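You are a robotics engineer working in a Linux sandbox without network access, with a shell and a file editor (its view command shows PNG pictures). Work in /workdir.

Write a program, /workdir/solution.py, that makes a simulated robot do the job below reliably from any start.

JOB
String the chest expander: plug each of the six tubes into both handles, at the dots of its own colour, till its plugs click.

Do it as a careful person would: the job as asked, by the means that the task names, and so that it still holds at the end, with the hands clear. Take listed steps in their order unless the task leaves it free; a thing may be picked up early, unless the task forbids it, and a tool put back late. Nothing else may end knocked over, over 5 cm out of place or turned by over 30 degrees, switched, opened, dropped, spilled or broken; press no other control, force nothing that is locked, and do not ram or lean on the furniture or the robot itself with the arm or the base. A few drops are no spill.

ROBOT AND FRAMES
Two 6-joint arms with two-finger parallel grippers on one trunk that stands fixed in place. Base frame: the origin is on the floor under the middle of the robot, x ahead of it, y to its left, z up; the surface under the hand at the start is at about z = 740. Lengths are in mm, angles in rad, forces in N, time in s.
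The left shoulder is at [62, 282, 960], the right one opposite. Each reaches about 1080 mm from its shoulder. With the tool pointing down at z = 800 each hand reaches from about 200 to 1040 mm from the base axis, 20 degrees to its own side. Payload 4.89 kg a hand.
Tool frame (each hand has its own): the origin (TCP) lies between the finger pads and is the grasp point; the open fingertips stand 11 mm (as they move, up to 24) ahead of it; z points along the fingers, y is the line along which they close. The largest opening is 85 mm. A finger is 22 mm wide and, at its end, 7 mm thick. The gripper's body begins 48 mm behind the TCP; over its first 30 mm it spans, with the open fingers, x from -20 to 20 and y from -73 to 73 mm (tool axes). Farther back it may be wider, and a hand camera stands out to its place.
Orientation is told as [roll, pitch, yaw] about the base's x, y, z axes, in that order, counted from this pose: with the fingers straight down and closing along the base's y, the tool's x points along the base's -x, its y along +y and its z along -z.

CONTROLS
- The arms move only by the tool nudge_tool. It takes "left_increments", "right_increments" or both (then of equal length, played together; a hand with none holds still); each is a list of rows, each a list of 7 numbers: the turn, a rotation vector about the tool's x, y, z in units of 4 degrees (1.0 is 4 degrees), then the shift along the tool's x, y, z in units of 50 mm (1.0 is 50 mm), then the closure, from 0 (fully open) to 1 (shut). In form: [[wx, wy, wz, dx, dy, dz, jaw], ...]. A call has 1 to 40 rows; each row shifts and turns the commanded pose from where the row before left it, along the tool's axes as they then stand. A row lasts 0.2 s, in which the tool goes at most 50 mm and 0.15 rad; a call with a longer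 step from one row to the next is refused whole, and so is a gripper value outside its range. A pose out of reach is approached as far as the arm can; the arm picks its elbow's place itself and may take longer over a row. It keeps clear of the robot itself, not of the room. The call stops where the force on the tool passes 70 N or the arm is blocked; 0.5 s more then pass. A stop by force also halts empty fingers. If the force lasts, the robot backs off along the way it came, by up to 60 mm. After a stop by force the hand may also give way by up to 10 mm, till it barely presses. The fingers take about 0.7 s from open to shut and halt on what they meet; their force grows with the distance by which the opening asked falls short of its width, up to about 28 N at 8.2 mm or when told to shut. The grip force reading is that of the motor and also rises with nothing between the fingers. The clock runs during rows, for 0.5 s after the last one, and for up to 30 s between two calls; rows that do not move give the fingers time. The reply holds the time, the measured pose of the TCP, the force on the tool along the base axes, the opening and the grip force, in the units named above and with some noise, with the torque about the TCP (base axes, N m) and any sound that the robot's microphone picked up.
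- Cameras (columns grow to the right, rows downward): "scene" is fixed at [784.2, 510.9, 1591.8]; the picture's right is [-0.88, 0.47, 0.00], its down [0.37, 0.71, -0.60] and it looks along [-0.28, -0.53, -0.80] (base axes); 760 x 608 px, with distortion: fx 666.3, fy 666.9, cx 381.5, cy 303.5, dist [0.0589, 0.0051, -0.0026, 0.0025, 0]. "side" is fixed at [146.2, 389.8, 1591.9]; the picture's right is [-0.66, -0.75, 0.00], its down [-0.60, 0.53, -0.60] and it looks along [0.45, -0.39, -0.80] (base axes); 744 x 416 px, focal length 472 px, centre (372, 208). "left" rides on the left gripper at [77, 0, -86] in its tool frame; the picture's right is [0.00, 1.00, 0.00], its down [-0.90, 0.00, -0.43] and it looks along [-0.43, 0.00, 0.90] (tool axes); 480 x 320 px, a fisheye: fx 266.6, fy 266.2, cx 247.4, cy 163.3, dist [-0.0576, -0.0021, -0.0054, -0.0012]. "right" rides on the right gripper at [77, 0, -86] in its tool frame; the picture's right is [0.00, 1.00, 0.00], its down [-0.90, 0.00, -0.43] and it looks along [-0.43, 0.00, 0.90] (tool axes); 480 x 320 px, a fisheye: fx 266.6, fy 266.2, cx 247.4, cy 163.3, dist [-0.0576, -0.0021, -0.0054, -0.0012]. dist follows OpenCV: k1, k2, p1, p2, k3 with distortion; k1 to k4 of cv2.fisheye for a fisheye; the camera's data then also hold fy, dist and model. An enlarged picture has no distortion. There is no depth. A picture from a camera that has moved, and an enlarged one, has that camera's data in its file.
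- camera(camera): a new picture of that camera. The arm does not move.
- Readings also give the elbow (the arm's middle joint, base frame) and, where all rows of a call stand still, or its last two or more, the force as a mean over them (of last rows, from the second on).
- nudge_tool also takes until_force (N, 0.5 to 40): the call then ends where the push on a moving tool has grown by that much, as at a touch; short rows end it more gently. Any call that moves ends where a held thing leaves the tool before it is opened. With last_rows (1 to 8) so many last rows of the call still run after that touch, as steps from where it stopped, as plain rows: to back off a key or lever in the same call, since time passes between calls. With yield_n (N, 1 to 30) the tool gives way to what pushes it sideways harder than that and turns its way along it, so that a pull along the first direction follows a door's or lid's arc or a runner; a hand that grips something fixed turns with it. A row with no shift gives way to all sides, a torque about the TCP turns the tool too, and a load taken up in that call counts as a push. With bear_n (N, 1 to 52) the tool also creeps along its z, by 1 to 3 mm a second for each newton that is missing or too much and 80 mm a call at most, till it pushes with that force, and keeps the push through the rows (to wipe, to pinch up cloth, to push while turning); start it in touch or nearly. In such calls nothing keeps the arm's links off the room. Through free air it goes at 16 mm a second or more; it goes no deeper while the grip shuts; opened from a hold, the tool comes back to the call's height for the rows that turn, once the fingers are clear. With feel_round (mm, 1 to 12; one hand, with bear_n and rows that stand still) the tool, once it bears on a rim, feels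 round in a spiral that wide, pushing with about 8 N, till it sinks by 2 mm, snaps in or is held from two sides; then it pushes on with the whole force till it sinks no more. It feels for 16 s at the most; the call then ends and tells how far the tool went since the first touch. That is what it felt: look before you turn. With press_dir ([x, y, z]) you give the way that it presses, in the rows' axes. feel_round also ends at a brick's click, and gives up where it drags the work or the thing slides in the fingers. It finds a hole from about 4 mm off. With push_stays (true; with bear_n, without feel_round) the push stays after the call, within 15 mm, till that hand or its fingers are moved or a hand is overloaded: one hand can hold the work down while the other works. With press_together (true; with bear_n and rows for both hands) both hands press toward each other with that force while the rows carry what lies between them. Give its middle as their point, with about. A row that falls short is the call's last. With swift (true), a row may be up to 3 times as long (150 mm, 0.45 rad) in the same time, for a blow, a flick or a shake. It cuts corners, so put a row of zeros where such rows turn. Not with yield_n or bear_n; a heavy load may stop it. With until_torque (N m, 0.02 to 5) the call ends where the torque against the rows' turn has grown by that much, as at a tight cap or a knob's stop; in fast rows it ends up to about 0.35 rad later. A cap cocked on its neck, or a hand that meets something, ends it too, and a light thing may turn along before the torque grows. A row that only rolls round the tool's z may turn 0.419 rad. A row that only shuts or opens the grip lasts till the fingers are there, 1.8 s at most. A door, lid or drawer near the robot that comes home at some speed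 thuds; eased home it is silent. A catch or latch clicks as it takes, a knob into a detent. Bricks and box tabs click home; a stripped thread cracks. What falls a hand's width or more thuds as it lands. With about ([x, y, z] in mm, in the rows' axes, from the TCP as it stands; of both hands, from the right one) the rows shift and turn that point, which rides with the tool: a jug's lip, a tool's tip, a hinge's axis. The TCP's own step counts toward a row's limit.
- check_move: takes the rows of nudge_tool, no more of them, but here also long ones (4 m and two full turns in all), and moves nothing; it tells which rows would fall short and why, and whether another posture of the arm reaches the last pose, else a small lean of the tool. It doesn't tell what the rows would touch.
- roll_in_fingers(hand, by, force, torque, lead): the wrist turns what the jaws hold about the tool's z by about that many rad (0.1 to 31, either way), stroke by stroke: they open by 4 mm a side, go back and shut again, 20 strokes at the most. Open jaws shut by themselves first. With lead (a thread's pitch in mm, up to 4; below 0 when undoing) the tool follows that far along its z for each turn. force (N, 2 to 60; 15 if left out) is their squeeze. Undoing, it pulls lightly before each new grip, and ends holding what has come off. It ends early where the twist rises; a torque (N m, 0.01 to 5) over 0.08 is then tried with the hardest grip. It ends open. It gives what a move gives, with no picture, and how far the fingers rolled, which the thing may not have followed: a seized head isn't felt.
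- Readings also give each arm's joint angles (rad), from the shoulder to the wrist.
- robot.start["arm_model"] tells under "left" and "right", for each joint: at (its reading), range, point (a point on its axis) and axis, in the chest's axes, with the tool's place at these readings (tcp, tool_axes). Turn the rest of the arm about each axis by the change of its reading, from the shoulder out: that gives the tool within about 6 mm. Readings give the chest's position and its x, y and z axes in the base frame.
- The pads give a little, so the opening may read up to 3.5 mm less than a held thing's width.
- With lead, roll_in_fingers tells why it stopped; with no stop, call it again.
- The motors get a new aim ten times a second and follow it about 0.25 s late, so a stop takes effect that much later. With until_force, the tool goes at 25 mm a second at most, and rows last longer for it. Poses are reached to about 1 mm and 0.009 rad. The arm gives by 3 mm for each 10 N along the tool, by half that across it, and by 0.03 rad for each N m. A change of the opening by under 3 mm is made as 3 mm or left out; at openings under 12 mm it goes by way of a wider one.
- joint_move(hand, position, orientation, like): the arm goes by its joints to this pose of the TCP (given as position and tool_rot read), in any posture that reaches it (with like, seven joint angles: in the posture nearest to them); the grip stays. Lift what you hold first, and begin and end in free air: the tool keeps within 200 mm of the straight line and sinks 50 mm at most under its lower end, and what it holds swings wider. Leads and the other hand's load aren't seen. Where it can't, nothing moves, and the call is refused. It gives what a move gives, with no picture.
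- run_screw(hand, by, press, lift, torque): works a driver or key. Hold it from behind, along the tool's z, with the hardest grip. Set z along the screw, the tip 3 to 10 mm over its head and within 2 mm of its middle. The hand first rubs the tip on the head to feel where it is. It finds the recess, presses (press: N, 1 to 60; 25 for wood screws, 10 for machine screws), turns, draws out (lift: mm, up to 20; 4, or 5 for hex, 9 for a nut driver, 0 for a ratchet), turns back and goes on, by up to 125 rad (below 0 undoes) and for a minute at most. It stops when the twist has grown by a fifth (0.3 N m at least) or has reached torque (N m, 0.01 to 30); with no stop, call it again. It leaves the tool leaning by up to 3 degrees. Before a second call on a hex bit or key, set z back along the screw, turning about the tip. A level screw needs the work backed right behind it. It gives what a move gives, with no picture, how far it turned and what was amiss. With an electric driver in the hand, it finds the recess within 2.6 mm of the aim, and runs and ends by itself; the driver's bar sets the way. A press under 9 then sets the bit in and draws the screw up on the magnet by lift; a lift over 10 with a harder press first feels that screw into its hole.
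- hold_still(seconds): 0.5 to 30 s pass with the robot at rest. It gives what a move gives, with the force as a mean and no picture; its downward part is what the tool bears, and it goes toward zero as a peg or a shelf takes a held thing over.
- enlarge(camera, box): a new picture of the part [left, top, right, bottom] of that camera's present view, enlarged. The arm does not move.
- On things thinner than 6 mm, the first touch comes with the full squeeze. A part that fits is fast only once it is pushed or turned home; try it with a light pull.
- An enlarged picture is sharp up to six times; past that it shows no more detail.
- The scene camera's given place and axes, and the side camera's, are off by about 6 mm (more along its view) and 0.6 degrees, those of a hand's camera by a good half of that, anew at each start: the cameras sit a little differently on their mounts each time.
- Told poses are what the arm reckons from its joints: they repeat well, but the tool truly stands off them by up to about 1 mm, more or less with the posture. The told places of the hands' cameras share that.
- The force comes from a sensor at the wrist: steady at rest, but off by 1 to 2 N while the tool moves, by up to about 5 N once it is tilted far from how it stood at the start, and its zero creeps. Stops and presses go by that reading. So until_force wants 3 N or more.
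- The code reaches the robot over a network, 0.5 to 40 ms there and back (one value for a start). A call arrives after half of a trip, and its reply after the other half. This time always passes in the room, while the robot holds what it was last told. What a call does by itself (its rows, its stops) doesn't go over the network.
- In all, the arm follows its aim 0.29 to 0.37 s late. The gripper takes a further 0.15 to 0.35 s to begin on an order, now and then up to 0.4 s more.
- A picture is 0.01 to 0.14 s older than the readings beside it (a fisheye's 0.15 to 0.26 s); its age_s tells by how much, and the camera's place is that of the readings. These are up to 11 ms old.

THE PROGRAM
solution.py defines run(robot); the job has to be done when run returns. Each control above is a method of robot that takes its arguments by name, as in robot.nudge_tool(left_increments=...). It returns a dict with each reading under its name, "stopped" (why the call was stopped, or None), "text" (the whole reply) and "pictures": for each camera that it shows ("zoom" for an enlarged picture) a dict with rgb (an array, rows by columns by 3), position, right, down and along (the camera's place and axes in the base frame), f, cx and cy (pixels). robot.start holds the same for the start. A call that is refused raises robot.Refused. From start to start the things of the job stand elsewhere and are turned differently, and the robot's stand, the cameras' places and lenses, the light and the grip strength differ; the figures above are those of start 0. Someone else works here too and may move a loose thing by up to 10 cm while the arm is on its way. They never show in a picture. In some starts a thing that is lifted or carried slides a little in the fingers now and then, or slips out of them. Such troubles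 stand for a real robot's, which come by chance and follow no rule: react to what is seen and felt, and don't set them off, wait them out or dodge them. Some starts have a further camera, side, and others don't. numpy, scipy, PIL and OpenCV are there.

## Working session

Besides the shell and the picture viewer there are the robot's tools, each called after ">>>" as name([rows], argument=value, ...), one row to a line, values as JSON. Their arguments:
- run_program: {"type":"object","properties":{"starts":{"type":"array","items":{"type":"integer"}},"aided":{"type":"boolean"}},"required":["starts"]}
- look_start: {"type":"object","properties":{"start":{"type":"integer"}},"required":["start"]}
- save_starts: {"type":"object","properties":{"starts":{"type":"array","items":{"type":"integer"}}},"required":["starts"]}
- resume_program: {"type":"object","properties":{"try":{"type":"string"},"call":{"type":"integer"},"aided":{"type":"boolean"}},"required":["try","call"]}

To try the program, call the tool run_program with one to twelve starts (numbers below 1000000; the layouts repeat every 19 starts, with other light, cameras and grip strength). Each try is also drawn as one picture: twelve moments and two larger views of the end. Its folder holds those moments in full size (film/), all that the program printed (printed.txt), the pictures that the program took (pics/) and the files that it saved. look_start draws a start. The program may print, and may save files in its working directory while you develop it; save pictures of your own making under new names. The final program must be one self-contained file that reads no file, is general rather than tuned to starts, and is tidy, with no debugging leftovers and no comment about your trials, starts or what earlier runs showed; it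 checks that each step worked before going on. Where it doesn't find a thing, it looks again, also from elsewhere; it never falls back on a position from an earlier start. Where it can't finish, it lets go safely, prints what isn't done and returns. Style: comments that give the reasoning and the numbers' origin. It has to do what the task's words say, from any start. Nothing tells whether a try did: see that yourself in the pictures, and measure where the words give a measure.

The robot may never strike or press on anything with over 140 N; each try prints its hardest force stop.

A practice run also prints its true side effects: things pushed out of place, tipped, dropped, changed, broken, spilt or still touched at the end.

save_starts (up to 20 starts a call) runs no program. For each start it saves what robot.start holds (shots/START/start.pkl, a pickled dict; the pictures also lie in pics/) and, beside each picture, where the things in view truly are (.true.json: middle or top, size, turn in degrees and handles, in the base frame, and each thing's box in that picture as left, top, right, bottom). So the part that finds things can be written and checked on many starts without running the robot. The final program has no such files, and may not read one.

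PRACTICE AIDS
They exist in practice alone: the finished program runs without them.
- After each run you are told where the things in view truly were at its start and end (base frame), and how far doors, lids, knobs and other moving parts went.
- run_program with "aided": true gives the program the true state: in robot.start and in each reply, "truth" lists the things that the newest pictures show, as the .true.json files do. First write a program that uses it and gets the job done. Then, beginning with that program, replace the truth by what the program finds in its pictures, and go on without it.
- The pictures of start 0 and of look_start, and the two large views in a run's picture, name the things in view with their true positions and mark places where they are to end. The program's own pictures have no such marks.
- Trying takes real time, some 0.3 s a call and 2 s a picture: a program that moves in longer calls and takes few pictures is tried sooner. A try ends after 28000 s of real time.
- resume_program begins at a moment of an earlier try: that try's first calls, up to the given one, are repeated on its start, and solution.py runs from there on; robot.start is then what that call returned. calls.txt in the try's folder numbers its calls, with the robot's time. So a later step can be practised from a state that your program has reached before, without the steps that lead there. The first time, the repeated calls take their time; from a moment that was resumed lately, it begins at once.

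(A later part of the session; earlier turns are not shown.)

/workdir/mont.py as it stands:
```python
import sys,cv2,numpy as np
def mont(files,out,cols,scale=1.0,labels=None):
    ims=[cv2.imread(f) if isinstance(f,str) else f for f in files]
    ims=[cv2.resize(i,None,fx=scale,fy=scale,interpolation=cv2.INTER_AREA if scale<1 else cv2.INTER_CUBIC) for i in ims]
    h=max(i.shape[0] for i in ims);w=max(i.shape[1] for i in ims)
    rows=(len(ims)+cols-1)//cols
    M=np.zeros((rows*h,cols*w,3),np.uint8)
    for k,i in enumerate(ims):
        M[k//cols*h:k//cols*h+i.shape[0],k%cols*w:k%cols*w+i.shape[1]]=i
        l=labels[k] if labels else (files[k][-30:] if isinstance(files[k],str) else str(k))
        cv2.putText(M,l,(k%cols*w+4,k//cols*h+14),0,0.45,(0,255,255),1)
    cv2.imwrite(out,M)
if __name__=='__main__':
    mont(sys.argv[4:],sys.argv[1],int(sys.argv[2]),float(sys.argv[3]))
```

```bash
cd /workdir; cat > lib0.py <<'E'
import numpy as np, cv2
from scipy.spatial.transform import Rotation as Rot
R0=np.diag([-1.,1.,-1.])
def rmat(rpy): return Rot.from_euler('xyz',rpy).as_matrix()@R0
class Cam:
    def __init__(s,p):
        s.rgb=p.get('rgb'); s.pos=np.array(p['position'],float)
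        M=np.array([p['right'],p['down'],p['along']],float)
        u,_,vt=np.linalg.svd(M); s.R=u@vt
        s.K=np.array([[p['f'],0,p['cx']],[0,p.get('fy',p['f']),p['cy']],[0,0,1.]])
        s.model=p.get('model'); s.dist=np.array(p['dist'],float) if p.get('dist') is not None else None
    def proj(s,P):
        P=np.asarray(P,float); q=(P-s.pos)@s.R.T
        z=np.maximum(q[...,2],1e-6); x=q[...,0]/z;y=q[...,1]/z
        if s.model=='fisheye':
            r=np.hypot(x,y)+1e-12; t=np.arctan(r); k=s.dist
            td=t*(1+k[0]*t**2+k[1]*t**4+k[2]*t**6+k[3]*t**8); x=x*td/r;y=y*td/r
        elif s.dist is not None:
            k1,k2,p1,p2,k3=s.dist; r2=x*x+y*y; g=1+k1*r2+k2*r2**2+k3*r2**3
            x,y=x*g+2*p1*x*y+p2*(r2+2*x*x),y*g+p1*(r2+2*y*y)+2*p2*x*y
        return np.stack([s.K[0,0]*x+s.K[0,2],s.K[1,1]*y+s.K[1,2]],-1)
    def ray(s,uv):
        uv=np.asarray(uv,float); sh=uv.shape[:-1]; u=uv.reshape(-1,1,2)
        if s.model=='fisheye': n=cv2.fisheye.undistortPoints(u,s.K,s.dist)
        else: n=cv2.undistortPoints(u,s.K,s.dist)
        n=n.reshape(-1,2); d=np.c_[n,np.ones(len(n))]@s.R
        return (d/np.linalg.norm(d,axis=1,keepdims=True)).reshape(*sh,3)
    def onz(s,uv,z):
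        d=s.ray(uv); return s.pos+d*((z-s.pos[2])/d[...,2])[...,None]
E
python3 -c "
import pickle,lib0,numpy as np
st=pickle.load(open('shots/0/start.pkl','rb'))
c=lib0.Cam(st['pictures']['scene'])
for z in (765,775,785):
  print(z,c.onz([[86,282],[177,250],[160,501],[270,449]],z).round().tolist())
print(c.onz([[0,185],[365,77],[0,385],[45,607],[760,535]],740).round())
c=lib0.Cam(st['pictures']['side'])
print(c.onz([[415,33],[655,165],[410,415]],740).round())
"
```

```text
765 [[888.0, -287.0, 765.0], [743.0, -286.0, 765.0], [889.0, 110.0, 765.0], [741.0, 110.0, 765.0]]
775 [[887.0, -277.0, 775.0], [743.0, -277.0, 775.0], [887.0, 115.0, 775.0], [741.0, 115.0, 775.0]]
785 [[886.0, -268.0, 785.0], [744.0, -267.0, 785.0], [886.0, 120.0, 785.0], [742.0, 120.0, 785.0]]
[[ 972. -604.  740.]
 [ 242. -593.  740.]
 [1043. -176.  740.]
 [1044.  158.  740.]
 [ 241.  485.  740.]]
[[1053. -580.  740.]
 [ 274. -631.  740.]
 [ 254.  210.  740.]]
```

```bash
cd /workdir; cat > lib1.py <<'E'
import pickle,time
class Bot:
    def __init__(s,robot):
        s.r=robot; s.last=robot.start; s.jaw={'left':0.,'right':0.}; s.n=0
        s.cmd={h:s.pose(h) for h in ('left','right')}
    def pose(s,h): return np.array(s.last[h+'_position'],float), rmat(s.last[h+'_tool_rot'])
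    def rows(s,h,p1,R1,n,jaw):
        p0,Ra=s.pose(h); rv=Rot.from_matrix(Ra.T@R1).as_rotvec()/n; dp=(np.array(p1)-p0)/n; out=[]; R=Ra
        for i in range(n):
            out.append([*(rv/np.radians(4)),*(R.T@dp/50),jaw]); R=R@Rot.from_rotvec(rv).as_matrix()
        return [[float(x) for x in r] for r in out]
    def go(s,step=40,hold=0,**kw):
        T={h:kw.pop(h) for h in ('left','right') if h in kw}
        n=1
        for h,t in T.items():
            p0,Ra=s.pose(h)
            n=max(n,int(np.ceil(np.linalg.norm(np.array(t[0])-p0)/step)),int(np.ceil(Rot.from_matrix(Ra.T@t[1]).magnitude()/0.13)))
            if len(t)>2: s.jaw[h]=t[2]
        a={h+'_increments':s.rows(h,t[0],t[1],n,s.jaw[h])+[[0,0,0,0,0,0,s.jaw[h]]]*hold for h,t in T.items()}
        s.last=s.r.nudge_tool(**a,**kw); return s.last
    def pic(s,c,box=None):
        r=s.r.camera(camera=c) if box is None else s.r.enlarge(camera=c,box=box)
        return list(r['pictures'].values())[0]
def Y(a): return rmat([0,0,np.radians(a)])
E
cat > ex1.py <<'E'
def run(robot):
    b=Bot(robot)
    r=b.go(left=([815,40,900],Y(90)),right=([815,-230,1000],Y(-90)))
    print(r['text']); print(r['pictures'].keys())
    b.pic('left'); b.pic('left',[120,120,360,280]); b.pic('scene')
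    r=b.go(left=([815,60,830],Y(90)),right=([815,-330,1000],Y(-90)))
    b.pic('left'); b.pic('left',[120,120,360,280])
    r=b.go(left=([700,200,1000],Y(90)),right=([815,-220,830],Y(-90)))
    print(r['text'])
    b.pic('right'); b.pic('right',[120,120,360,280]); b.pic('scene',[60,200,220,328])
    r=b.go(left=([457,177,900],Y(98)),right=([815,-220,1000],Y(-90)))
    r=b.go(left=([457,177,790],Y(98),0.6))
    print(r['text'])
    b.pic('left'); b.pic('left',[180,150,320,290]); b.pic('scene')
    r=robot.camera(camera='left'); print(r)
E
cat lib0.py lib1.py ex1.py > solution.py
```

```text
(no output)
```

>>> run_program(starts=[0])

```text
start 0: the program ran to its end; ended at 11 s after 17 calls; force stops 0; side effects: none; picture: runs/002_start0/film.png
truly, at the start (base frame, mm): yellow tube middle [605.0, 48.0, 745.0]; yellow plug middle [575.0, 222.0, 747.0], turned -171.0 degrees; yellow plug middle [632.0, -126.0, 747.0], turned 7.0 degrees; red tube middle [480.0, 2.0, 745.0]; red plug middle [457.0, 177.0, 747.0], turned -172.0 degrees; red plug middle [504.0, -173.0, 747.0], turned 8.0 degrees; green tube middle [713.0, -49.0, 749.0]; green plug middle [692.0, 125.0, 747.0], turned -177.0 degrees; green plug middle [766.0, -216.0, 747.0], turned 13.0 degrees; blue tube middle [560.0, -48.0, 745.0]; blue plug middle [559.0, 129.0, 747.0], turned 0.0 degrees; blue plug middle [559.0, -225.0, 747.0], turned -180.0 degrees; purple tube middle [690.0, -157.0, 745.0]; purple plug middle [744.0, 11.0, 747.0], turned 166.0 degrees; purple plug middle [638.0, -326.0, 747.0], turned -14.0 degrees; black tube middle [639.0, -1.0, 754.0]
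truly, at the end (base frame, mm): yellow tube middle [605.0, 48.0, 745.0]; yellow plug middle [575.0, 222.0, 747.0], turned -171.0 degrees; yellow plug middle [632.0, -126.0, 747.0], turned 7.0 degrees; red tube middle [480.0, 2.0, 745.0]; red plug middle [457.0, 177.0, 747.0], turned -172.0 degrees; red plug middle [504.0, -173.0, 747.0], turned 8.0 degrees; green tube middle [713.0, -49.0, 749.0]; green plug middle [692.0, 125.0, 747.0], turned -177.0 degrees; green plug middle [766.0, -216.0, 747.0], turned 13.0 degrees; blue tube middle [560.0, -48.0, 745.0]; blue plug middle [559.0, 129.0, 747.0], turned 0.0 degrees; blue plug middle [559.0, -225.0, 747.0], turned -180.0 degrees; purple tube middle [690.0, -157.0, 745.0]; purple plug middle [744.0, 11.0, 747.0], turned 166.0 degrees; purple plug middle [638.0, -326.0, 747.0], turned -14.0 degrees; black tube middle [639.0, -1.0, 754.0]
position: [815.5, -220.4, 828.7]
right_tool_rot: [0.005, -0.004, -1.569]
right_force: [-0.3, 0.1, 0.8]
right_torque: [-0.01, -0.03, 0.01]
right_gripper_width: 85.3
right_grip_force: 0.1
right_joint angles: [0.087, 0.843, 0.0, 1.185, 2.032, 1.574, 1.656]
right_elbow: [375.1, -384.9, 1242.8]
left joints allow a turn about the tool's z of: [4.712, -1.222]
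right joints allow a turn about the tool's z of: [1.396, -4.712]
chest position: [-0.4, 0.3, 960.0]
chest axes: [[1.0, 0.0002, 0.0001], [-0.0002, 1.0, 0.0], [-0.0001, 0.0, 1.0]]
t: 10.7
left_position: [456.4, 177.6, 790.7]
left_tool_rot: [0.011, 0.001, 1.709]
left_force: [-0.1, 0.0, -0.9]
left_torque: [0.01, -0.02, 0.02]
left_gripper_width: 33.8
left_grip_force: 0.2
left_joint angles: [0.253, 0.323, 0.0, 2.248, 2.562, 1.566, 1.962]
left_elbow: [188.9, 379.0, 1362.9]
right_position: [815.2, -220.4, 1000.5]
right_tool_rot: [0.0, 0.002, -1.569]
right_force: [0.0, 0.1, -0.1]
right_torque: [-0.02, 0.0, -0.01]
right_gripper_width: 85.3
right_grip_force: 0.0
right_joint angles: [0.086, 0.716, 0.0, 0.951, 1.667, 1.569, 1.655]
right_elbow: [337.1, -389.1, 1281.1]
left joints allow a turn about the tool's z of: [4.887, -1.047]
chest position: [-0.3, 0.2, 960.0]
chest axes: [[1.0, 0.0, 0.0], [0.0, 1.0, 0.0], [0.0, 0.0, 1.0]]
{'stopped': None, 'text': 'taken', 'taken': '', 'pictures': {'left': {'position': array([468.5, 102.7, 877.7]), 'right': array([-0.9904, -0.1379,  0.0099]), 'down': array([-0.1203,  0.895 ,  0.4295]), 'along': array([-0.0681,  0.4242, -0.903 ]), 'f': 266.6, 'cx': 247.4, 'cy': 163.3, 'fy': 266.2, 'dist': array([-0.0576, -0.0021, -0.0054, -0.0012]), 'model': 'fisheye', 'age_s': 0.217, 'rgb': array([[[0, 0, 0],
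        [1, 1, 1],
        [0, 0, 1],
        ...,
        [1, 0, 1],
        [0, 0, 1],
        [0, 0, 0]],

       [[1, 1, 1],
        [1, 1, 1],
        [0, 0, 0],
        ...,
        [0, 0, 0],
        [0, 0, 0],
        [0, 0, 0]],

       [[0, 0, 0],
        [0, 0, 0],
        [0, 0, 0],
        ...,
        [0, 0, 0],
        [0, 0, 0],
        [0, 0, 0]],

       ...,

       [[0, 0, 0],
        [0, 0, 0],
        [0, 0, 0],
        ...,
        [0, 0, 0],
        [0, 0, 0],
        [0, 0, 0]],

       [[0, 0, 0],
        [0, 0, 0],
        [0, 0, 0],
        ...,
        [0, 0, 0],
        [0, 0, 0],
        [0, 0, 0]],

       [[1, 1, 1],
        [0, 0, 0],
        [1, 1, 0],
        ...,
        [0, 0, 0],
        [0, 0, 0],
        [0, 0, 0]]], shape=(320, 480, 3), dtype=uint8)}}}
```

```bash
cd /workdir; ls runs/002_start0 runs/002_start0/pics; cat runs/002_start0/calls.txt | cut -c1-200; head -30 runs/002_start0/printed.txt; cat runs/002_start0/pics/*zoom.json | head -3
```

```text
runs/002_start0:
calls.txt
film
film.png
pics
printed.txt
solution.py

runs/002_start0/pics:
000_left.json
000_left.png
000_right.json
000_right.png
000_scene.json
000_scene.png
000_side.json
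000_side.png
002_left.json
002_left.png
003_zoom.json
003_zoom.png
004_scene.json
004_scene.png
006_left.json
006_left.png
007_zoom.json
007_zoom.png
009_right.json
009_right.png
010_zoom.json
010_zoom.png
011_zoom.json
011_zoom.png
015_left.json
015_left.png
016_zoom.json
016_zoom.png
017_scene.json
017_scene.png
018_left.json
018_left.png
1 3.3 s nudge_tool
2 3.3 s camera
3 3.3 s enlarge
4 3.3 s camera
5 4.6 s nudge_tool
6 4.6 s camera
7 4.6 s enlarge
8 6.7 s nudge_tool
9 6.7 s camera
10 6.7 s enlarge
11 6.8 s enlarge
12 8.8 s nudge_tool
13 10.7 s nudge_tool
14 10.7 s camera
15 10.7 s enlarge
16 10.7 s camera
17 10.7 s camera
t: 3.3
left_position: [814.6, 40.0, 900.2]
left_tool_rot: [-0.002, 0.0, 1.573]
left_force: [0.0, -0.5, -1.2]
left_torque: [0.06, 0.0, 0.01]
left_gripper_width: 85.3
left_grip_force: 0.1
left_joint angles: [0.307, 0.956, 0.0, 0.777, 1.735, 1.573, 1.88]
left_elbow: [389.1, 308.1, 1204.9]
right_position: [815.2, -229.9, 1000.9]
right_tool_rot: [-0.002, 0.002, -1.573]
right_force: [0.2, 0.0, 0.2]
right_torque: [0.0, 0.03, 0.0]
right_gripper_width: 85.3
right_grip_force: 0.1
right_joint angles: [0.073, 0.712, 0.0, 0.958, 1.669, 1.569, 1.646]
right_elbow: [336.0, -392.9, 1282.1]
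left joints allow a turn about the tool's z of: [4.887, -1.047]
right joints allow a turn about the tool's z of: [1.396, -4.712]
chest position: [-0.4, 0.2, 960.0]
chest axes: [[1.0, -0.0001, 0.0001], [0.0001, 1.0, 0.0], [-0.0001, 0.0, 1.0]]
dict_keys([])
t: 6.7
left_position: [701.0, 200.6, 1001.2]
left_tool_rot: [0.002, 0.0, 1.571]
left_force: [0.2, 0.1, -0.6]
left_torque: [0.0, 0.03, 0.01]
left_gripper_width: 85.3
left_grip_force: 0.1
left_joint angles: [0.131, 0.452, 0.0, 1.375, 1.826, 1.571, 1.702]
{"position": [815.5, -36.0, 987.0], "right": [-1.0, -0.002, -0.0015], "down": [-0.0025, 0.9021, 0.4313], "along": [0.0005, 0.4313, -0.9021], "f": 445.3, "cx": 257.7, "cy": 161.8, "age_s": 0.198}{"position": [815.7, -15.6, 917.0], "right": [-1.0, -0.0003, -0.0033], "down": [-0.0018, 0.9031, 0.4294], "along": [0.0028, 0.4294, -0.9031], "f": 445.3, "cx": 257.7, "cy": 161.8, "age_s": 0.209}{"position": [814.5, -143.8, 913.4], "right": [1.0, 0.0018, 0.0047], "down": [-0.0004, -0.9017, 0.4323], "along": [0.0051, -0.4323, -0.9017], "f": 445.3, "cx": 257.7, "cy": 161.8, "age_s": 0.222}{"position": [784.2, 510.9, 1591.8], "right": [-0.8846, 0.4663, 0.0], "down": [0.374, 0.7095, -0.5973], "along": [-0.2785, -0.5284, -0.802], "f": 3172.1, "cx": 1520.6, "cy": 489.3, "age_s": 0.041}{"position": [468.5, 102.7, 877.7], "right": [-0.9904, -0.1379, 0.0099], "down": [-0.1203, 0.895, 0.4295], "along": [-0.0681, 0.4242, -0.903], "f": 804.0, "cx": 230.4, "cy": 42.5, "age_s": 0.221}
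```

```bash
cd /workdir; p=runs/002_start0/pics; python3 mont.py v/a.png 4 1 $p/{002_left,003_zoom,006_left,007_zoom,009_right,010_zoom,015_left,016_zoom}.png;  python3 mont.py v/b.png 3 0.8 $p/{004_scene,011_zoom,017_scene}.png; python3 -c "
import cv2,glob
for f in sorted(glob.glob('$p/*zoom.png')): print(f,cv2.imread(f).shape)"
```

```text
runs/002_start0/pics/003_zoom.png (480, 480, 3)
runs/002_start0/pics/007_zoom.png (480, 480, 3)
runs/002_start0/pics/010_zoom.png (480, 480, 3)
runs/002_start0/pics/011_zoom.png (607, 760, 3)
runs/002_start0/pics/016_zoom.png (480, 480, 3)
```

View /workdir/v/a.png

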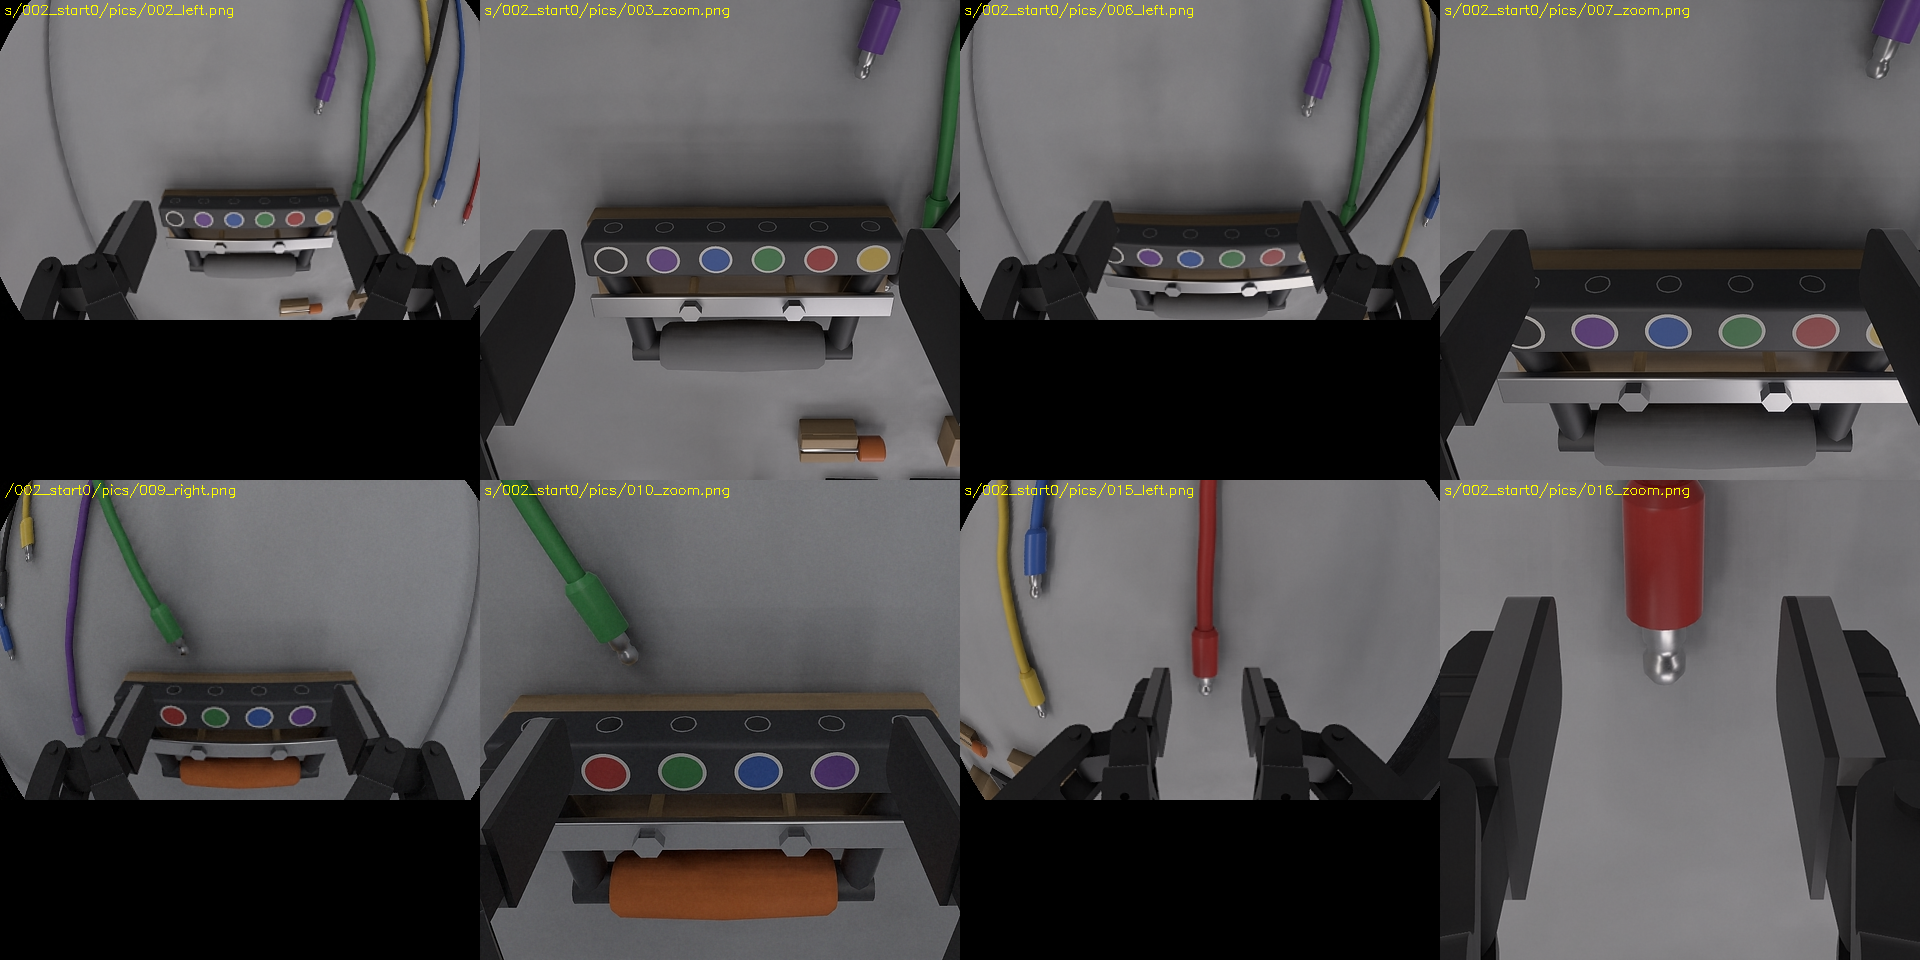

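View /workdir/v/b.png

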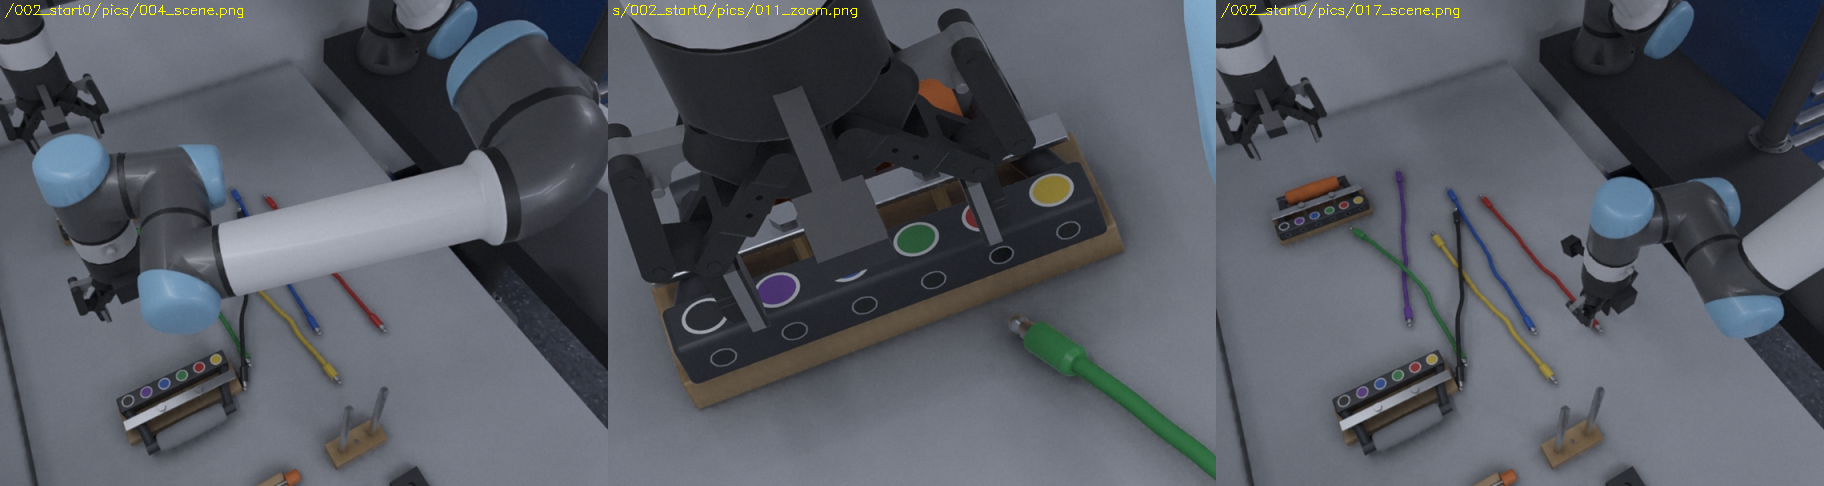

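```bash
cd /workdir; cat > t1.py <<'E'
import json,cv2,numpy as np
from lib0 import *
def load(f):
    p=json.load(open(f+'.json')); p['rgb']=cv2.imread(f+'.png')[...,::-1].copy(); return Cam(p)
def tri(cams,uvs):
    A=np.zeros((3,3));b=np.zeros(3)
    for c,u in zip(cams,uvs):
        d=c.ray(np.array(u,float)); M=np.eye(3)-np.outer(d,d); A+=M;b+=M@c.pos
    return np.linalg.solve(A,b)
if __name__=='__main__':
    p='runs/002_start0/pics/'
    a=load(p+'003_zoom');b=load(p+'007_zoom')
    for u,v in [((183,259.5),(154.5,331)),((235.5,259.5),(228,331)),((288,259.5),(302,331)),((341,259),(376,330.5)),((184,227.5),(157.5,283.5)),((235.5,227),(229,284)),((287,227),(301,284)),((338.5,226.5),(373,284))]:
        print(tri([a,b],[u,v]).round(1))
    c=load(p+'016_zoom')
    print(c.onz([[184,20],[264,20],[187,135],[262,135],[225,150],[225,205],[203,183],[246,183],[225,183]],747).round(1))
    im=cv2.imread(p+'010_zoom.png')[190:330]; cv2.imwrite('v/a.png',np.vstack([cv2.resize(im,None,fx=3,fy=3,interpolation=cv2.INTER_CUBIC),cv2.resize(cv2.imread(p+'007_zoom.png')[230:370],None,fx=3,fy=3,interpolation=cv2.INTER_CUBIC)]))
E
python3 t1.py
```

```text
[856.8 119.6 787.6]
[827.7 119.1 788. ]
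[798.7 119.  788. ]
[769.5 119.1 787.4]
[857.5 108.2 773.2]
[827.8 104.9 777.3]
[799.  104.3 777.9]
[770.6 103.2 779. ]
[[467.4 160.8 747. ]
 [453.3 158.9 747. ]
 [464.1 184.5 747. ]
 [450.  182.6 747. ]
 [456.5 186.9 747. ]
 [454.8 199.7 747. ]
 [459.8 195.1 747. ]
 [451.4 194.  747. ]
 [455.5 194.5 747. ]]
```

View /workdir/v/a.png

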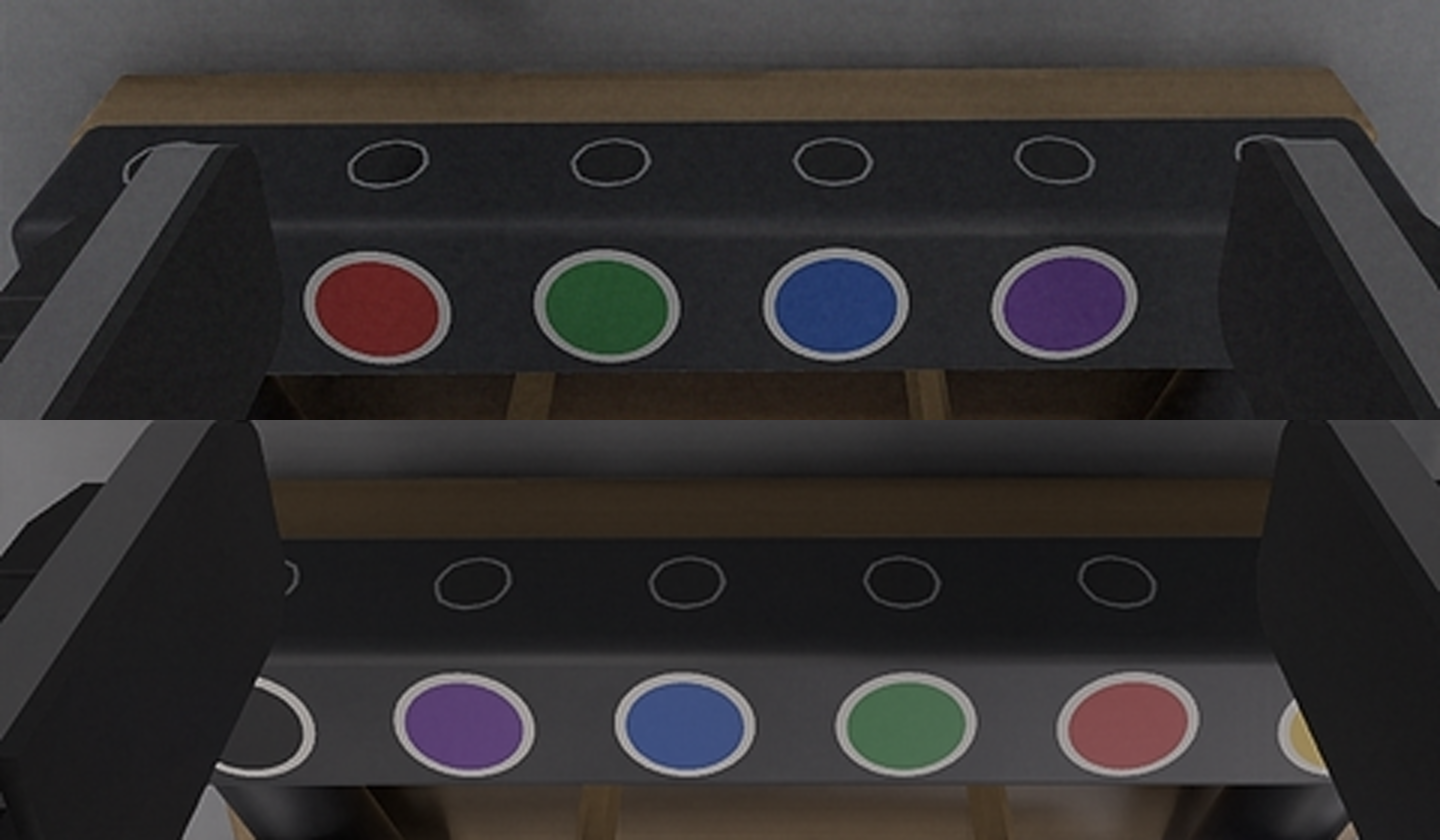

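```bash
cd /workdir; cat > ex2.py <<'E'
def run(robot):
    b=Bot(robot); log=[]
    def look(h,c,yaw,tilt,dist):
        # camera looks at c
        R=Y(yaw)@Rot.from_rotvec([0,np.radians(tilt),0]).as_matrix()
        al=R@np.array([-.43,0,.9]); p=np.array(c)-al*dist-R@np.array([77,0,-86])
        r=b.go(hold=2,**{h:(p,R)})
        print(h,p.round(),r['stopped'],np.round(np.array(r[h+'_position'])-p,1))
        log.append((h,{k:v for k,v in r.items() if k!='pictures'},b.pic(h),b.pic(h,[120,40,360,280])))
    b.go(left=([815,40,950],Y(90)),right=([700,-330,1050],Y(-90)))
    for yaw,tilt,d in [(90,0,200),(90,-15,190),(30,0,200),(-30,0,200),(90,15,200),(150,0,200),(90,0,300)]:
        look('left',[813,119,788],yaw,tilt,d)
    b.go(left=([700,250,1050],Y(90)),right=([815,-230,950],Y(-90)))
    for yaw,tilt,d in [(90,0,200),(90,-15,190),(30,0,200),(-30,0,200),(90,15,200),(150,0,200),(90,0,300)]:
        look('right',[813,-267,788],-yaw,tilt,d)
    pickle.dump(log,open('log.pkl','wb'))
E
cat lib0.py lib1.py ex2.py > solution.py
```

```text
(no output)
```

>>> run_program(starts=[0])

```text
start 0: the program ran to its end; ended at 45 s after 44 calls; force stops 0; side effects: none; picture: runs/003_start0/film.png
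truly, at the start (base frame, mm): yellow tube middle [605.0, 48.0, 745.0]; yellow plug middle [575.0, 222.0, 747.0], turned -171.0 degrees; yellow plug middle [632.0, -126.0, 747.0], turned 7.0 degrees; red tube middle [480.0, 2.0, 745.0]; red plug middle [457.0, 177.0, 747.0], turned -172.0 degrees; red plug middle [504.0, -173.0, 747.0], turned 8.0 degrees; green tube middle [713.0, -49.0, 749.0]; green plug middle [692.0, 125.0, 747.0], turned -177.0 degrees; green plug middle [766.0, -216.0, 747.0], turned 13.0 degrees; blue tube middle [560.0, -48.0, 745.0]; blue plug middle [559.0, 129.0, 747.0], turned 0.0 degrees; blue plug middle [559.0, -225.0, 747.0], turned -180.0 degrees; purple tube middle [690.0, -157.0, 745.0]; purple plug middle [744.0, 11.0, 747.0], turned 166.0 degrees; purple plug middle [638.0, -326.0, 747.0], turned -14.0 degrees; black tube middle [639.0, -1.0, 754.0]
truly, at the end (base frame, mm): yellow tube middle [605.0, 48.0, 745.0]; yellow plug middle [575.0, 222.0, 747.0], turned -171.0 degrees; yellow plug middle [632.0, -126.0, 747.0], turned 7.0 degrees; red tube middle [480.0, 2.0, 745.0]; red plug middle [457.0, 177.0, 747.0], turned -172.0 degrees; red plug middle [504.0, -173.0, 747.0], turned 8.0 degrees; green tube middle [713.0, -49.0, 749.0]; green plug middle [692.0, 125.0, 747.0], turned -177.0 degrees; green plug middle [766.0, -216.0, 747.0], turned 13.0 degrees; blue tube middle [560.0, -48.0, 745.0]; blue plug middle [559.0, 129.0, 747.0], turned 0.0 degrees; blue plug middle [559.0, -225.0, 747.0], turned -180.0 degrees; purple tube middle [690.0, -157.0, 745.0]; purple plug middle [744.0, 11.0, 747.0], turned 166.0 degrees; purple plug middle [638.0, -326.0, 747.0], turned -14.0 degrees; black tube middle [639.0,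 -1.0, 754.0]
left [813. 110. 882.] None [ 0.   0.  -0.2]
left [813.  92. 869.] None [0.3 0.  0.8]
left [805. 114. 882.] None [ 0.1 -0.3 -0.6]
left [805. 124. 882.] None [0.4 0.4 0.3]
left [813. 135. 881.] None [0.  0.3 0.2]
left [821. 114. 882.] None [-0.1 -0.8  0.3]
left [813.  67. 972.] None [ 0.  -0.2  0. ]
right [ 813. -258.  882.] None [-0.5  0.6  0.7]
right [ 813. -240.  869.] None [ 0.   0.2 -0.1]
right [ 805. -262.  882.] None [-0.3  0.5 -0.4]
right [ 805. -272.  882.] None [-0.1 -0.2 -0.4]
right [ 813. -283.  881.] None [0.4 0.1 0.1]
right [ 821. -262.  882.] None [-0.4  0.1 -0.2]
right [ 813. -215.  972.] None [ 0.5 -0.2 -0.7]
```

```bash
cd /workdir; p=runs/003_start0/pics; python3 mont.py v/a.png 5 0.75 $p/*zoom.png; cat > t2.py <<'E'
import pickle
from t1 import *
log=pickle.load(open('runs/003_start0/log.pkl','rb'))
for h,r,p,z in log:
    c=Cam(p); R=rmat(r[h+'_tool_rot']); 
    print(h,(R.T@(c.pos-r[h+'_position'])).round(1),(c.R@R).round(4)[[0,0,2],[0,2,0]], np.round(r[h+'_force'],1))
E
python3 t2.py
```

```text
left [ 75.8  -0.6 -86.9] [ 4.000e-04  3.000e-04 -4.307e-01] [ 0.5 -0.3 -1.1]
left [ 75.8  -0.8 -86.5] [ 4.000e-04 -1.000e-03 -4.315e-01] [ 0.2 -0.3 -0.4]
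left [ 75.7   0.7 -87. ] [ 0.0007  0.0005 -0.4299] [ 0.1 -0.4 -1.2]
left [ 76.9   1.  -86.8] [ 0.001  -0.0009 -0.4308] [-0.3 -0.4 -0.5]
left [ 75.9  -0.9 -87.1] [ 0.0011  0.0009 -0.4308] [-0.5  0.6 -1.6]
left [ 77.   -1.1 -87. ] [ 0.000e+00 -4.000e-04 -4.303e-01] [ 0.   0.1 -1. ]
left [ 75.6  -0.6 -87.1] [ 0.0005 -0.0006 -0.4304] [-0.1 -0.2 -1.1]
right [ 76.3  -0.5 -84.3] [ 7.000e-04  2.000e-04 -4.293e-01] [-0.2  0.2  0.2]
right [ 77.   -1.  -84.3] [ 0.0019 -0.0012 -0.4314] [-0.9 -0.4 -0.4]
right [ 77.2  -0.5 -84.7] [ 5.0e-04  1.0e-04 -4.3e-01] [ 0.  -0.1 -0.3]
right [ 77.6   0.1 -84.7] [ 4.000e-04 -1.100e-03 -4.309e-01] [0.1 0.2 0. ]
right [ 75.8  -0.7 -85. ] [-4.000e-04 -1.000e-04 -4.292e-01] [0.5 0.2 0.6]
right [ 75.9   0.4 -84.7] [ 0.0016  0.0008 -0.4299] [-0.2 -0.3 -0.5]
right [ 76.1  -0.5 -84.6] [ 0.0009  0.     -0.4305] [ 0.   0.1 -0.6]
```

View /workdir/v/a.png

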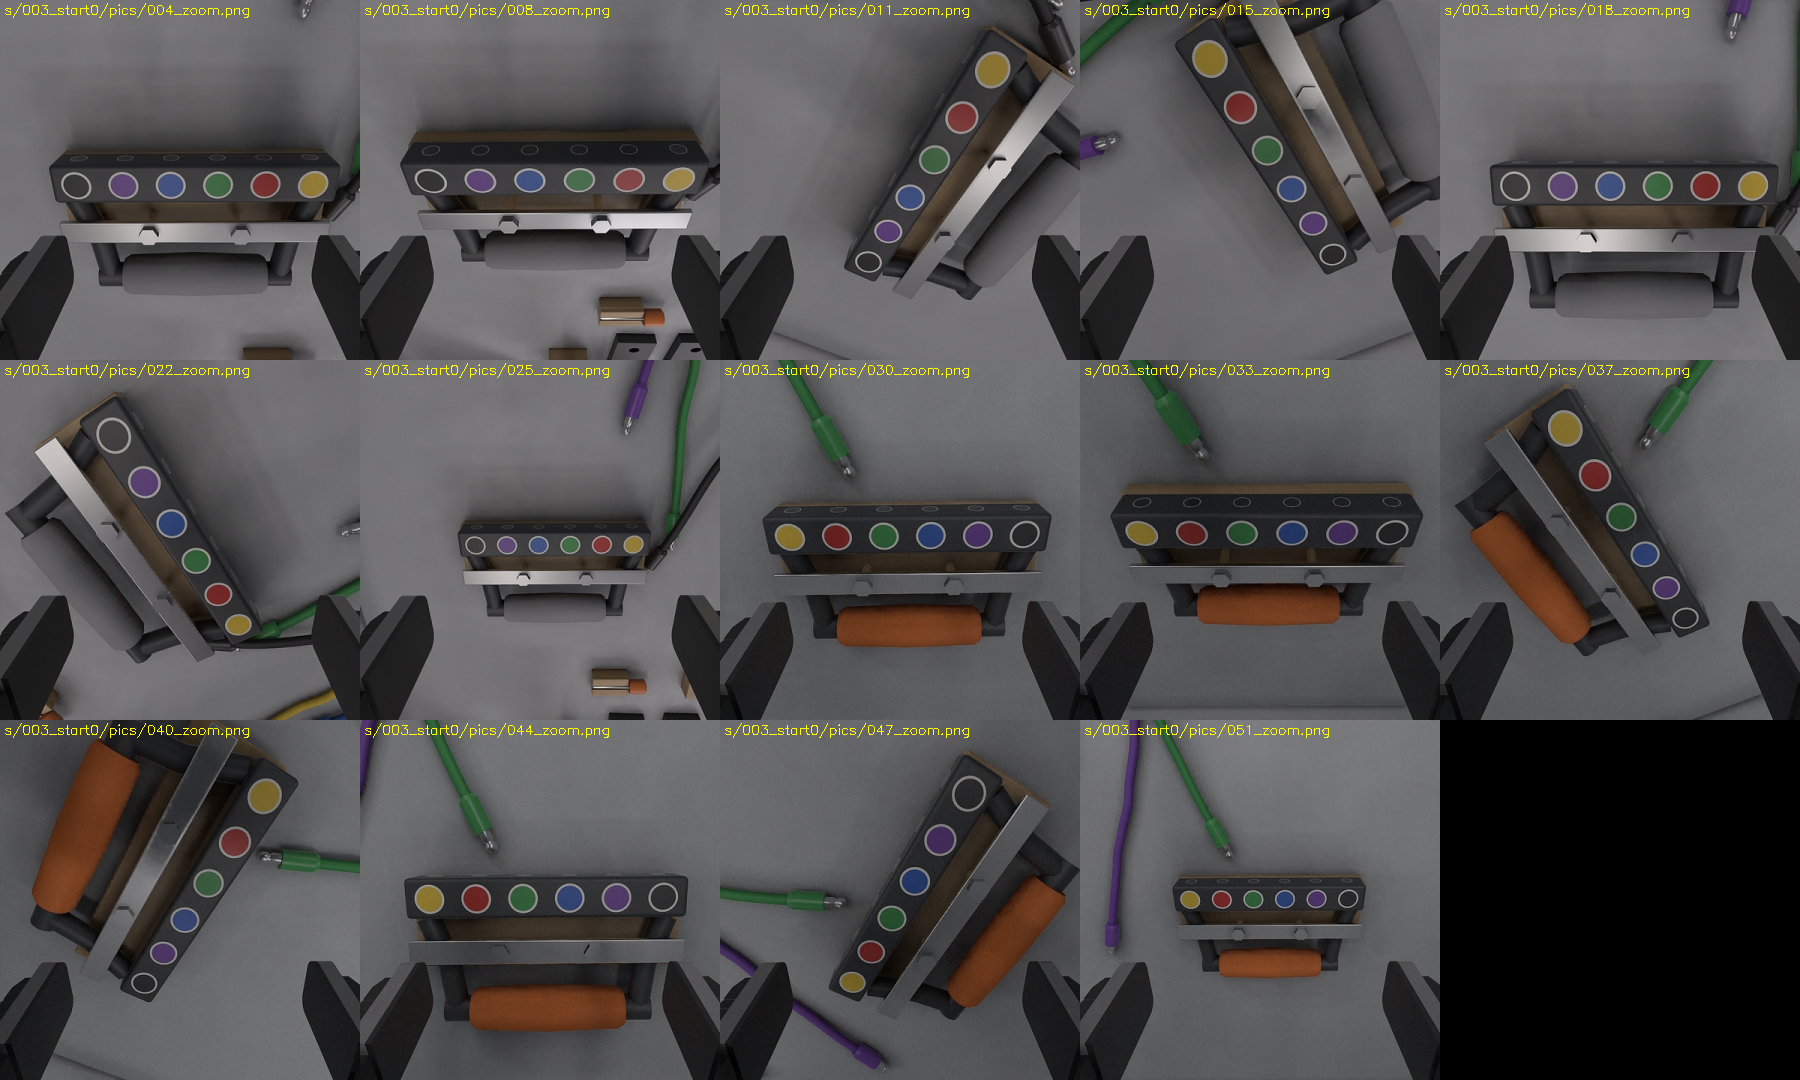

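```bash
cd /workdir; cat > t3.py <<'E'
import pickle
from t1 import *
from scipy.optimize import least_squares
from scipy import ndimage as ndi
log=pickle.load(open('runs/003_start0/log.pkl','rb'))
def samp(img,uv): 
    return cv2.remap(img,uv[...,0].astype(np.float32),uv[...,1].astype(np.float32),cv2.INTER_LINEAR)
def ring(cam,c,ax,ay,rad,search=6,wid=1.):
    g=cam.rgb.min(2).astype(np.float32)
    res=.2; n=int((rad+search+3)/res); t=np.arange(-n,n+1)*res
    P=c+t[None,:,None]*ax+t[:,None,None]*ay
    im=samp(g,cam.proj(P))
    m=int((rad+3)/res); tt=np.arange(-m,m+1)*res; r=np.hypot(tt[None],tt[:,None])
    k=np.exp(-((r-rad)/(.5*wid))**2); k2=np.exp(-((r-rad)/(1.3*wid))**2); k=k/k.sum()-k2/k2.sum()
    s=cv2.matchTemplate(im,k.astype(np.float32),cv2.TM_CCOEFF_NORMED)
    i,j=np.unravel_index(s.argmax(),s.shape); i=np.clip(i,1,len(s)-2);j=np.clip(j,1,len(s)-2)
    f=lambda a,b,c:.5*(a-c)/(a-2*b+c)
    di=f(*s[i-1:i+2,j]);dj=f(*s[i,j-1:j+2]); o=(len(s)-1)/2
    return c+ax*(j+dj-o)*res+ay*(i+di-o)*res, s.max()
ex,ey,ez=np.eye(3)
for hand,y0 in (('left',119),('right',-267)):
  for which in (2,3):
    obs=[]
    for L in log:
        if L[0]!=hand: continue
        cam=Cam(L[which]); U=[]
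        sc=[]
        for k in range(6):
            P,s=ring(cam,np.array([741+29*k,y0,788.]),ex,ey,8.4,8); U.append(cam.proj(P)); sc.append(s)
        obs.append((L[1],cam,np.array(U)))
    print(hand,np.round(sc,2),[round(ring(cam,np.array([741+58,y0,788.]),ex,ey,r,8)[1],2) for r in (8,8.2,8.4,8.6,8.8)])
    for mode in ('cam','tool'):
        def res(x):
            out=[]
            D=np.array([x[:3]+(k-2.5)*x[4]*np.array([np.cos(x[3]),np.sin(x[3]),0]) for k in range(6)])
            for r,cam,U in obs:
                c=Cam.__new__(Cam); c.__dict__=dict(cam.__dict__)
                c.R=Rot.from_rotvec(x[8:11]).as_matrix()@cam.R
                Rt=rmat(r[hand+'_tool_rot'])
                c.pos=(cam.pos if mode=='cam' else r[hand+'_position']+Rt@[77,0,-86])+Rt@x[5:8]
                out.append(((c.proj(D)-U)/cam.K[0,0]*200).ravel())
            return np.r_[np.concatenate(out),x[5:8]/3*.1,x[8:]/.006*.1]
        s=least_squares(res,[813,y0,788,0,29,0,0,0,0,0,0],x_scale=[1,1,1,.01,.1,1,1,1,.01,.01,.01])
        print(mode,s.x[:8].round(3),np.degrees(s.x[8:]).round(2),'rms',np.sqrt(np.mean(s.fun**2)).round(3))
        if which==3 and mode=='cam':
            x=s.x; u=np.array([np.cos(x[3]),np.sin(x[3]),0]); n=np.array([-u[1],u[0],0])*(1 if hand=='left' else -1)
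            for r,cam,U in [obs[0],obs[1],obs[6]]:
                c=Cam.__new__(Cam); c.__dict__=dict(cam.__dict__)
                c.R=Rot.from_rotvec(x[8:11]).as_matrix()@cam.R; c.pos=cam.pos+rmat(r[hand+'_tool_rot'])@x[5:8]
                for dn in (11,12,13,14):
                    o=[];ss=[]
                    for k in range(6):
                        d=x[:3]+(k-2.5)*x[4]*u
                        P,sc=ring(c,d-n*dn-ez*14,u,ez,5.3,6,1.); o.append([(P-d)@u,P[2]-d[2]]);ss.append(sc)
                    o=np.array(o);print('   ',dn,o[:,0].round(2),o[:,1].mean().round(2),np.mean(ss).round(2))
E
python3 t3.py
```

```text
left [0.27 0.32 0.32 0.31 0.31 0.28] [np.float32(0.24), np.float32(0.29), np.float32(0.32), np.float32(0.33), np.float32(0.31)]
cam [ 8.13137e+02  1.23256e+02  7.82334e+02 -7.00000e-03  2.87820e+01
 -4.45500e+00  2.01700e+00  9.08000e+00] [0.29 0.4  0.01] rms 2.098
tool [ 8.12486e+02  1.22209e+02  7.82098e+02 -7.00000e-03  2.87680e+01
 -4.22600e+00  1.88400e+00  8.72600e+00] [0.42 0.38 0.03] rms 2.104
left [0.57 0.64 0.63 0.65 0.65 0.67] [np.float32(0.35), np.float32(0.53), np.float32(0.63), np.float32(0.65), np.float32(0.55)]
cam [ 8.11563e+02  1.21617e+02  7.81525e+02 -2.30000e-02  2.94070e+01
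  7.44000e-01  3.45100e+00  5.60800e+00] [ 0.61  0.44 -0.76] rms 2.744
    11 [-2.78 -1.56 -0.52  0.21  0.6   0.68] -20.29 0.4
    12 [-1.93 -0.97 -0.3   0.08  0.08 -0.09] -15.95 0.37
    13 [-0.92 -0.39 -0.06  0.03 -0.21 -0.77] -13.39 0.31
    14 [ 0.14  0.16  0.36  0.12 -0.57 -1.55] -10.83 0.25
    11 [-2.   -1.18 -0.55 -0.2  -0.02 -0.02] -16.48 0.48
    12 [-1.3  -0.74 -0.36 -0.19 -0.21 -0.43] -15.1 0.41
    13 [-0.58 -0.28 -0.09 -0.1  -0.44 -0.94] -13.79 0.35
    14 [ 0.23  0.26  0.2  -0.07 -0.69 -1.48] -12.43 0.3
    11 [-1.46 -0.94 -0.43 -0.33 -0.37 -0.62] -16.09 0.31
    12 [-0.83 -0.56 -0.27 -0.41 -0.66 -1.13] -13.71 0.29
    13 [-0.19 -0.18 -0.09 -0.5  -0.97 -1.6 ] -11.31 0.26
    14 [ 0.45  0.17  0.12 -0.58 -0.99 -1.82] -8.27 0.21
tool [ 8.10936e+02  1.20557e+02  7.81343e+02 -2.50000e-02  2.91840e+01
  3.22000e-01  3.32100e+00  6.50200e+00] [ 0.73  0.43 -0.88] rms 2.722
right [0.27 0.33 0.3  0.32 0.3  0.29] [np.float32(0.3), np.float32(0.32), np.float32(0.3), np.float32(0.28), np.float32(0.24)]
cam [ 8.12016e+02 -2.64918e+02  7.90809e+02  1.49000e-01  2.60210e+01
 -8.52400e+00 -7.88400e+00  1.40370e+01] [ 0.9  -2.92  7.14] rms 3.319
tool [ 8.12723e+02 -2.64361e+02  7.93363e+02  1.58000e-01  2.70570e+01
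 -5.33700e+00 -8.36400e+00  6.61700e+00] [ 1.02 -3.01  7.62] rms 3.423
right [0.64 0.69 0.69 0.69 0.68 0.7 ] [np.float32(0.52), np.float32(0.66), np.float32(0.69), np.float32(0.61), np.float32(0.42)]
cam [ 8.11932e+02 -2.64972e+02  7.95189e+02  1.29000e-01  2.69330e+01
 -5.52700e+00 -6.84700e+00  3.75100e+00] [ 0.67 -2.46  6.56] rms 3.382
    11 [-5.46  4.58  5.41  6.18  4.47 -1.2 ] -14.43 0.09
    12 [-5.47 -4.72 -4.02 -3.35 -2.8  -0.45] -18.93 0.19
    13 [-4.43 -4.08 -3.8  -3.54 -3.4  -1.3 ] -16.07 0.18
    14 [-3.37 -3.45 -3.57 -3.73 -3.99 -2.18] -13.22 0.18
    11 [ 1.44  3.01 -3.98 -2.71  0.5   2.62] -16.57 0.13
    12 [ 2.22 -6.08  4.99  6.19  0.39  1.87] -17.62 0.15
    13 [-6.02 -6.03 -4.82 -3.54  0.34  1.41] -17.3 0.21
    14 [-5.17 -5.38 -4.67 -4.02 -3.55 -2.72] -18.59 0.23
    11 [-2.72 -1.44 -0.28  0.74  1.84  2.67] -18.12 0.19
    12 [-2.05 -1.05 -0.15  0.63  1.42  2.04] -15.55 0.19
    13 [-1.38 -0.63  0.01  0.53  1.05  1.45] -13.0 0.18
    14 [-0.73 -0.21  0.18  0.43  2.61  0.84] -10.47 0.18
tool [ 8.12638e+02 -2.64433e+02  7.97906e+02  1.36000e-01  2.78330e+01
 -2.71500e+00 -7.14900e+00 -2.97600e+00] [ 0.79 -2.51  6.94] rms 3.481
```

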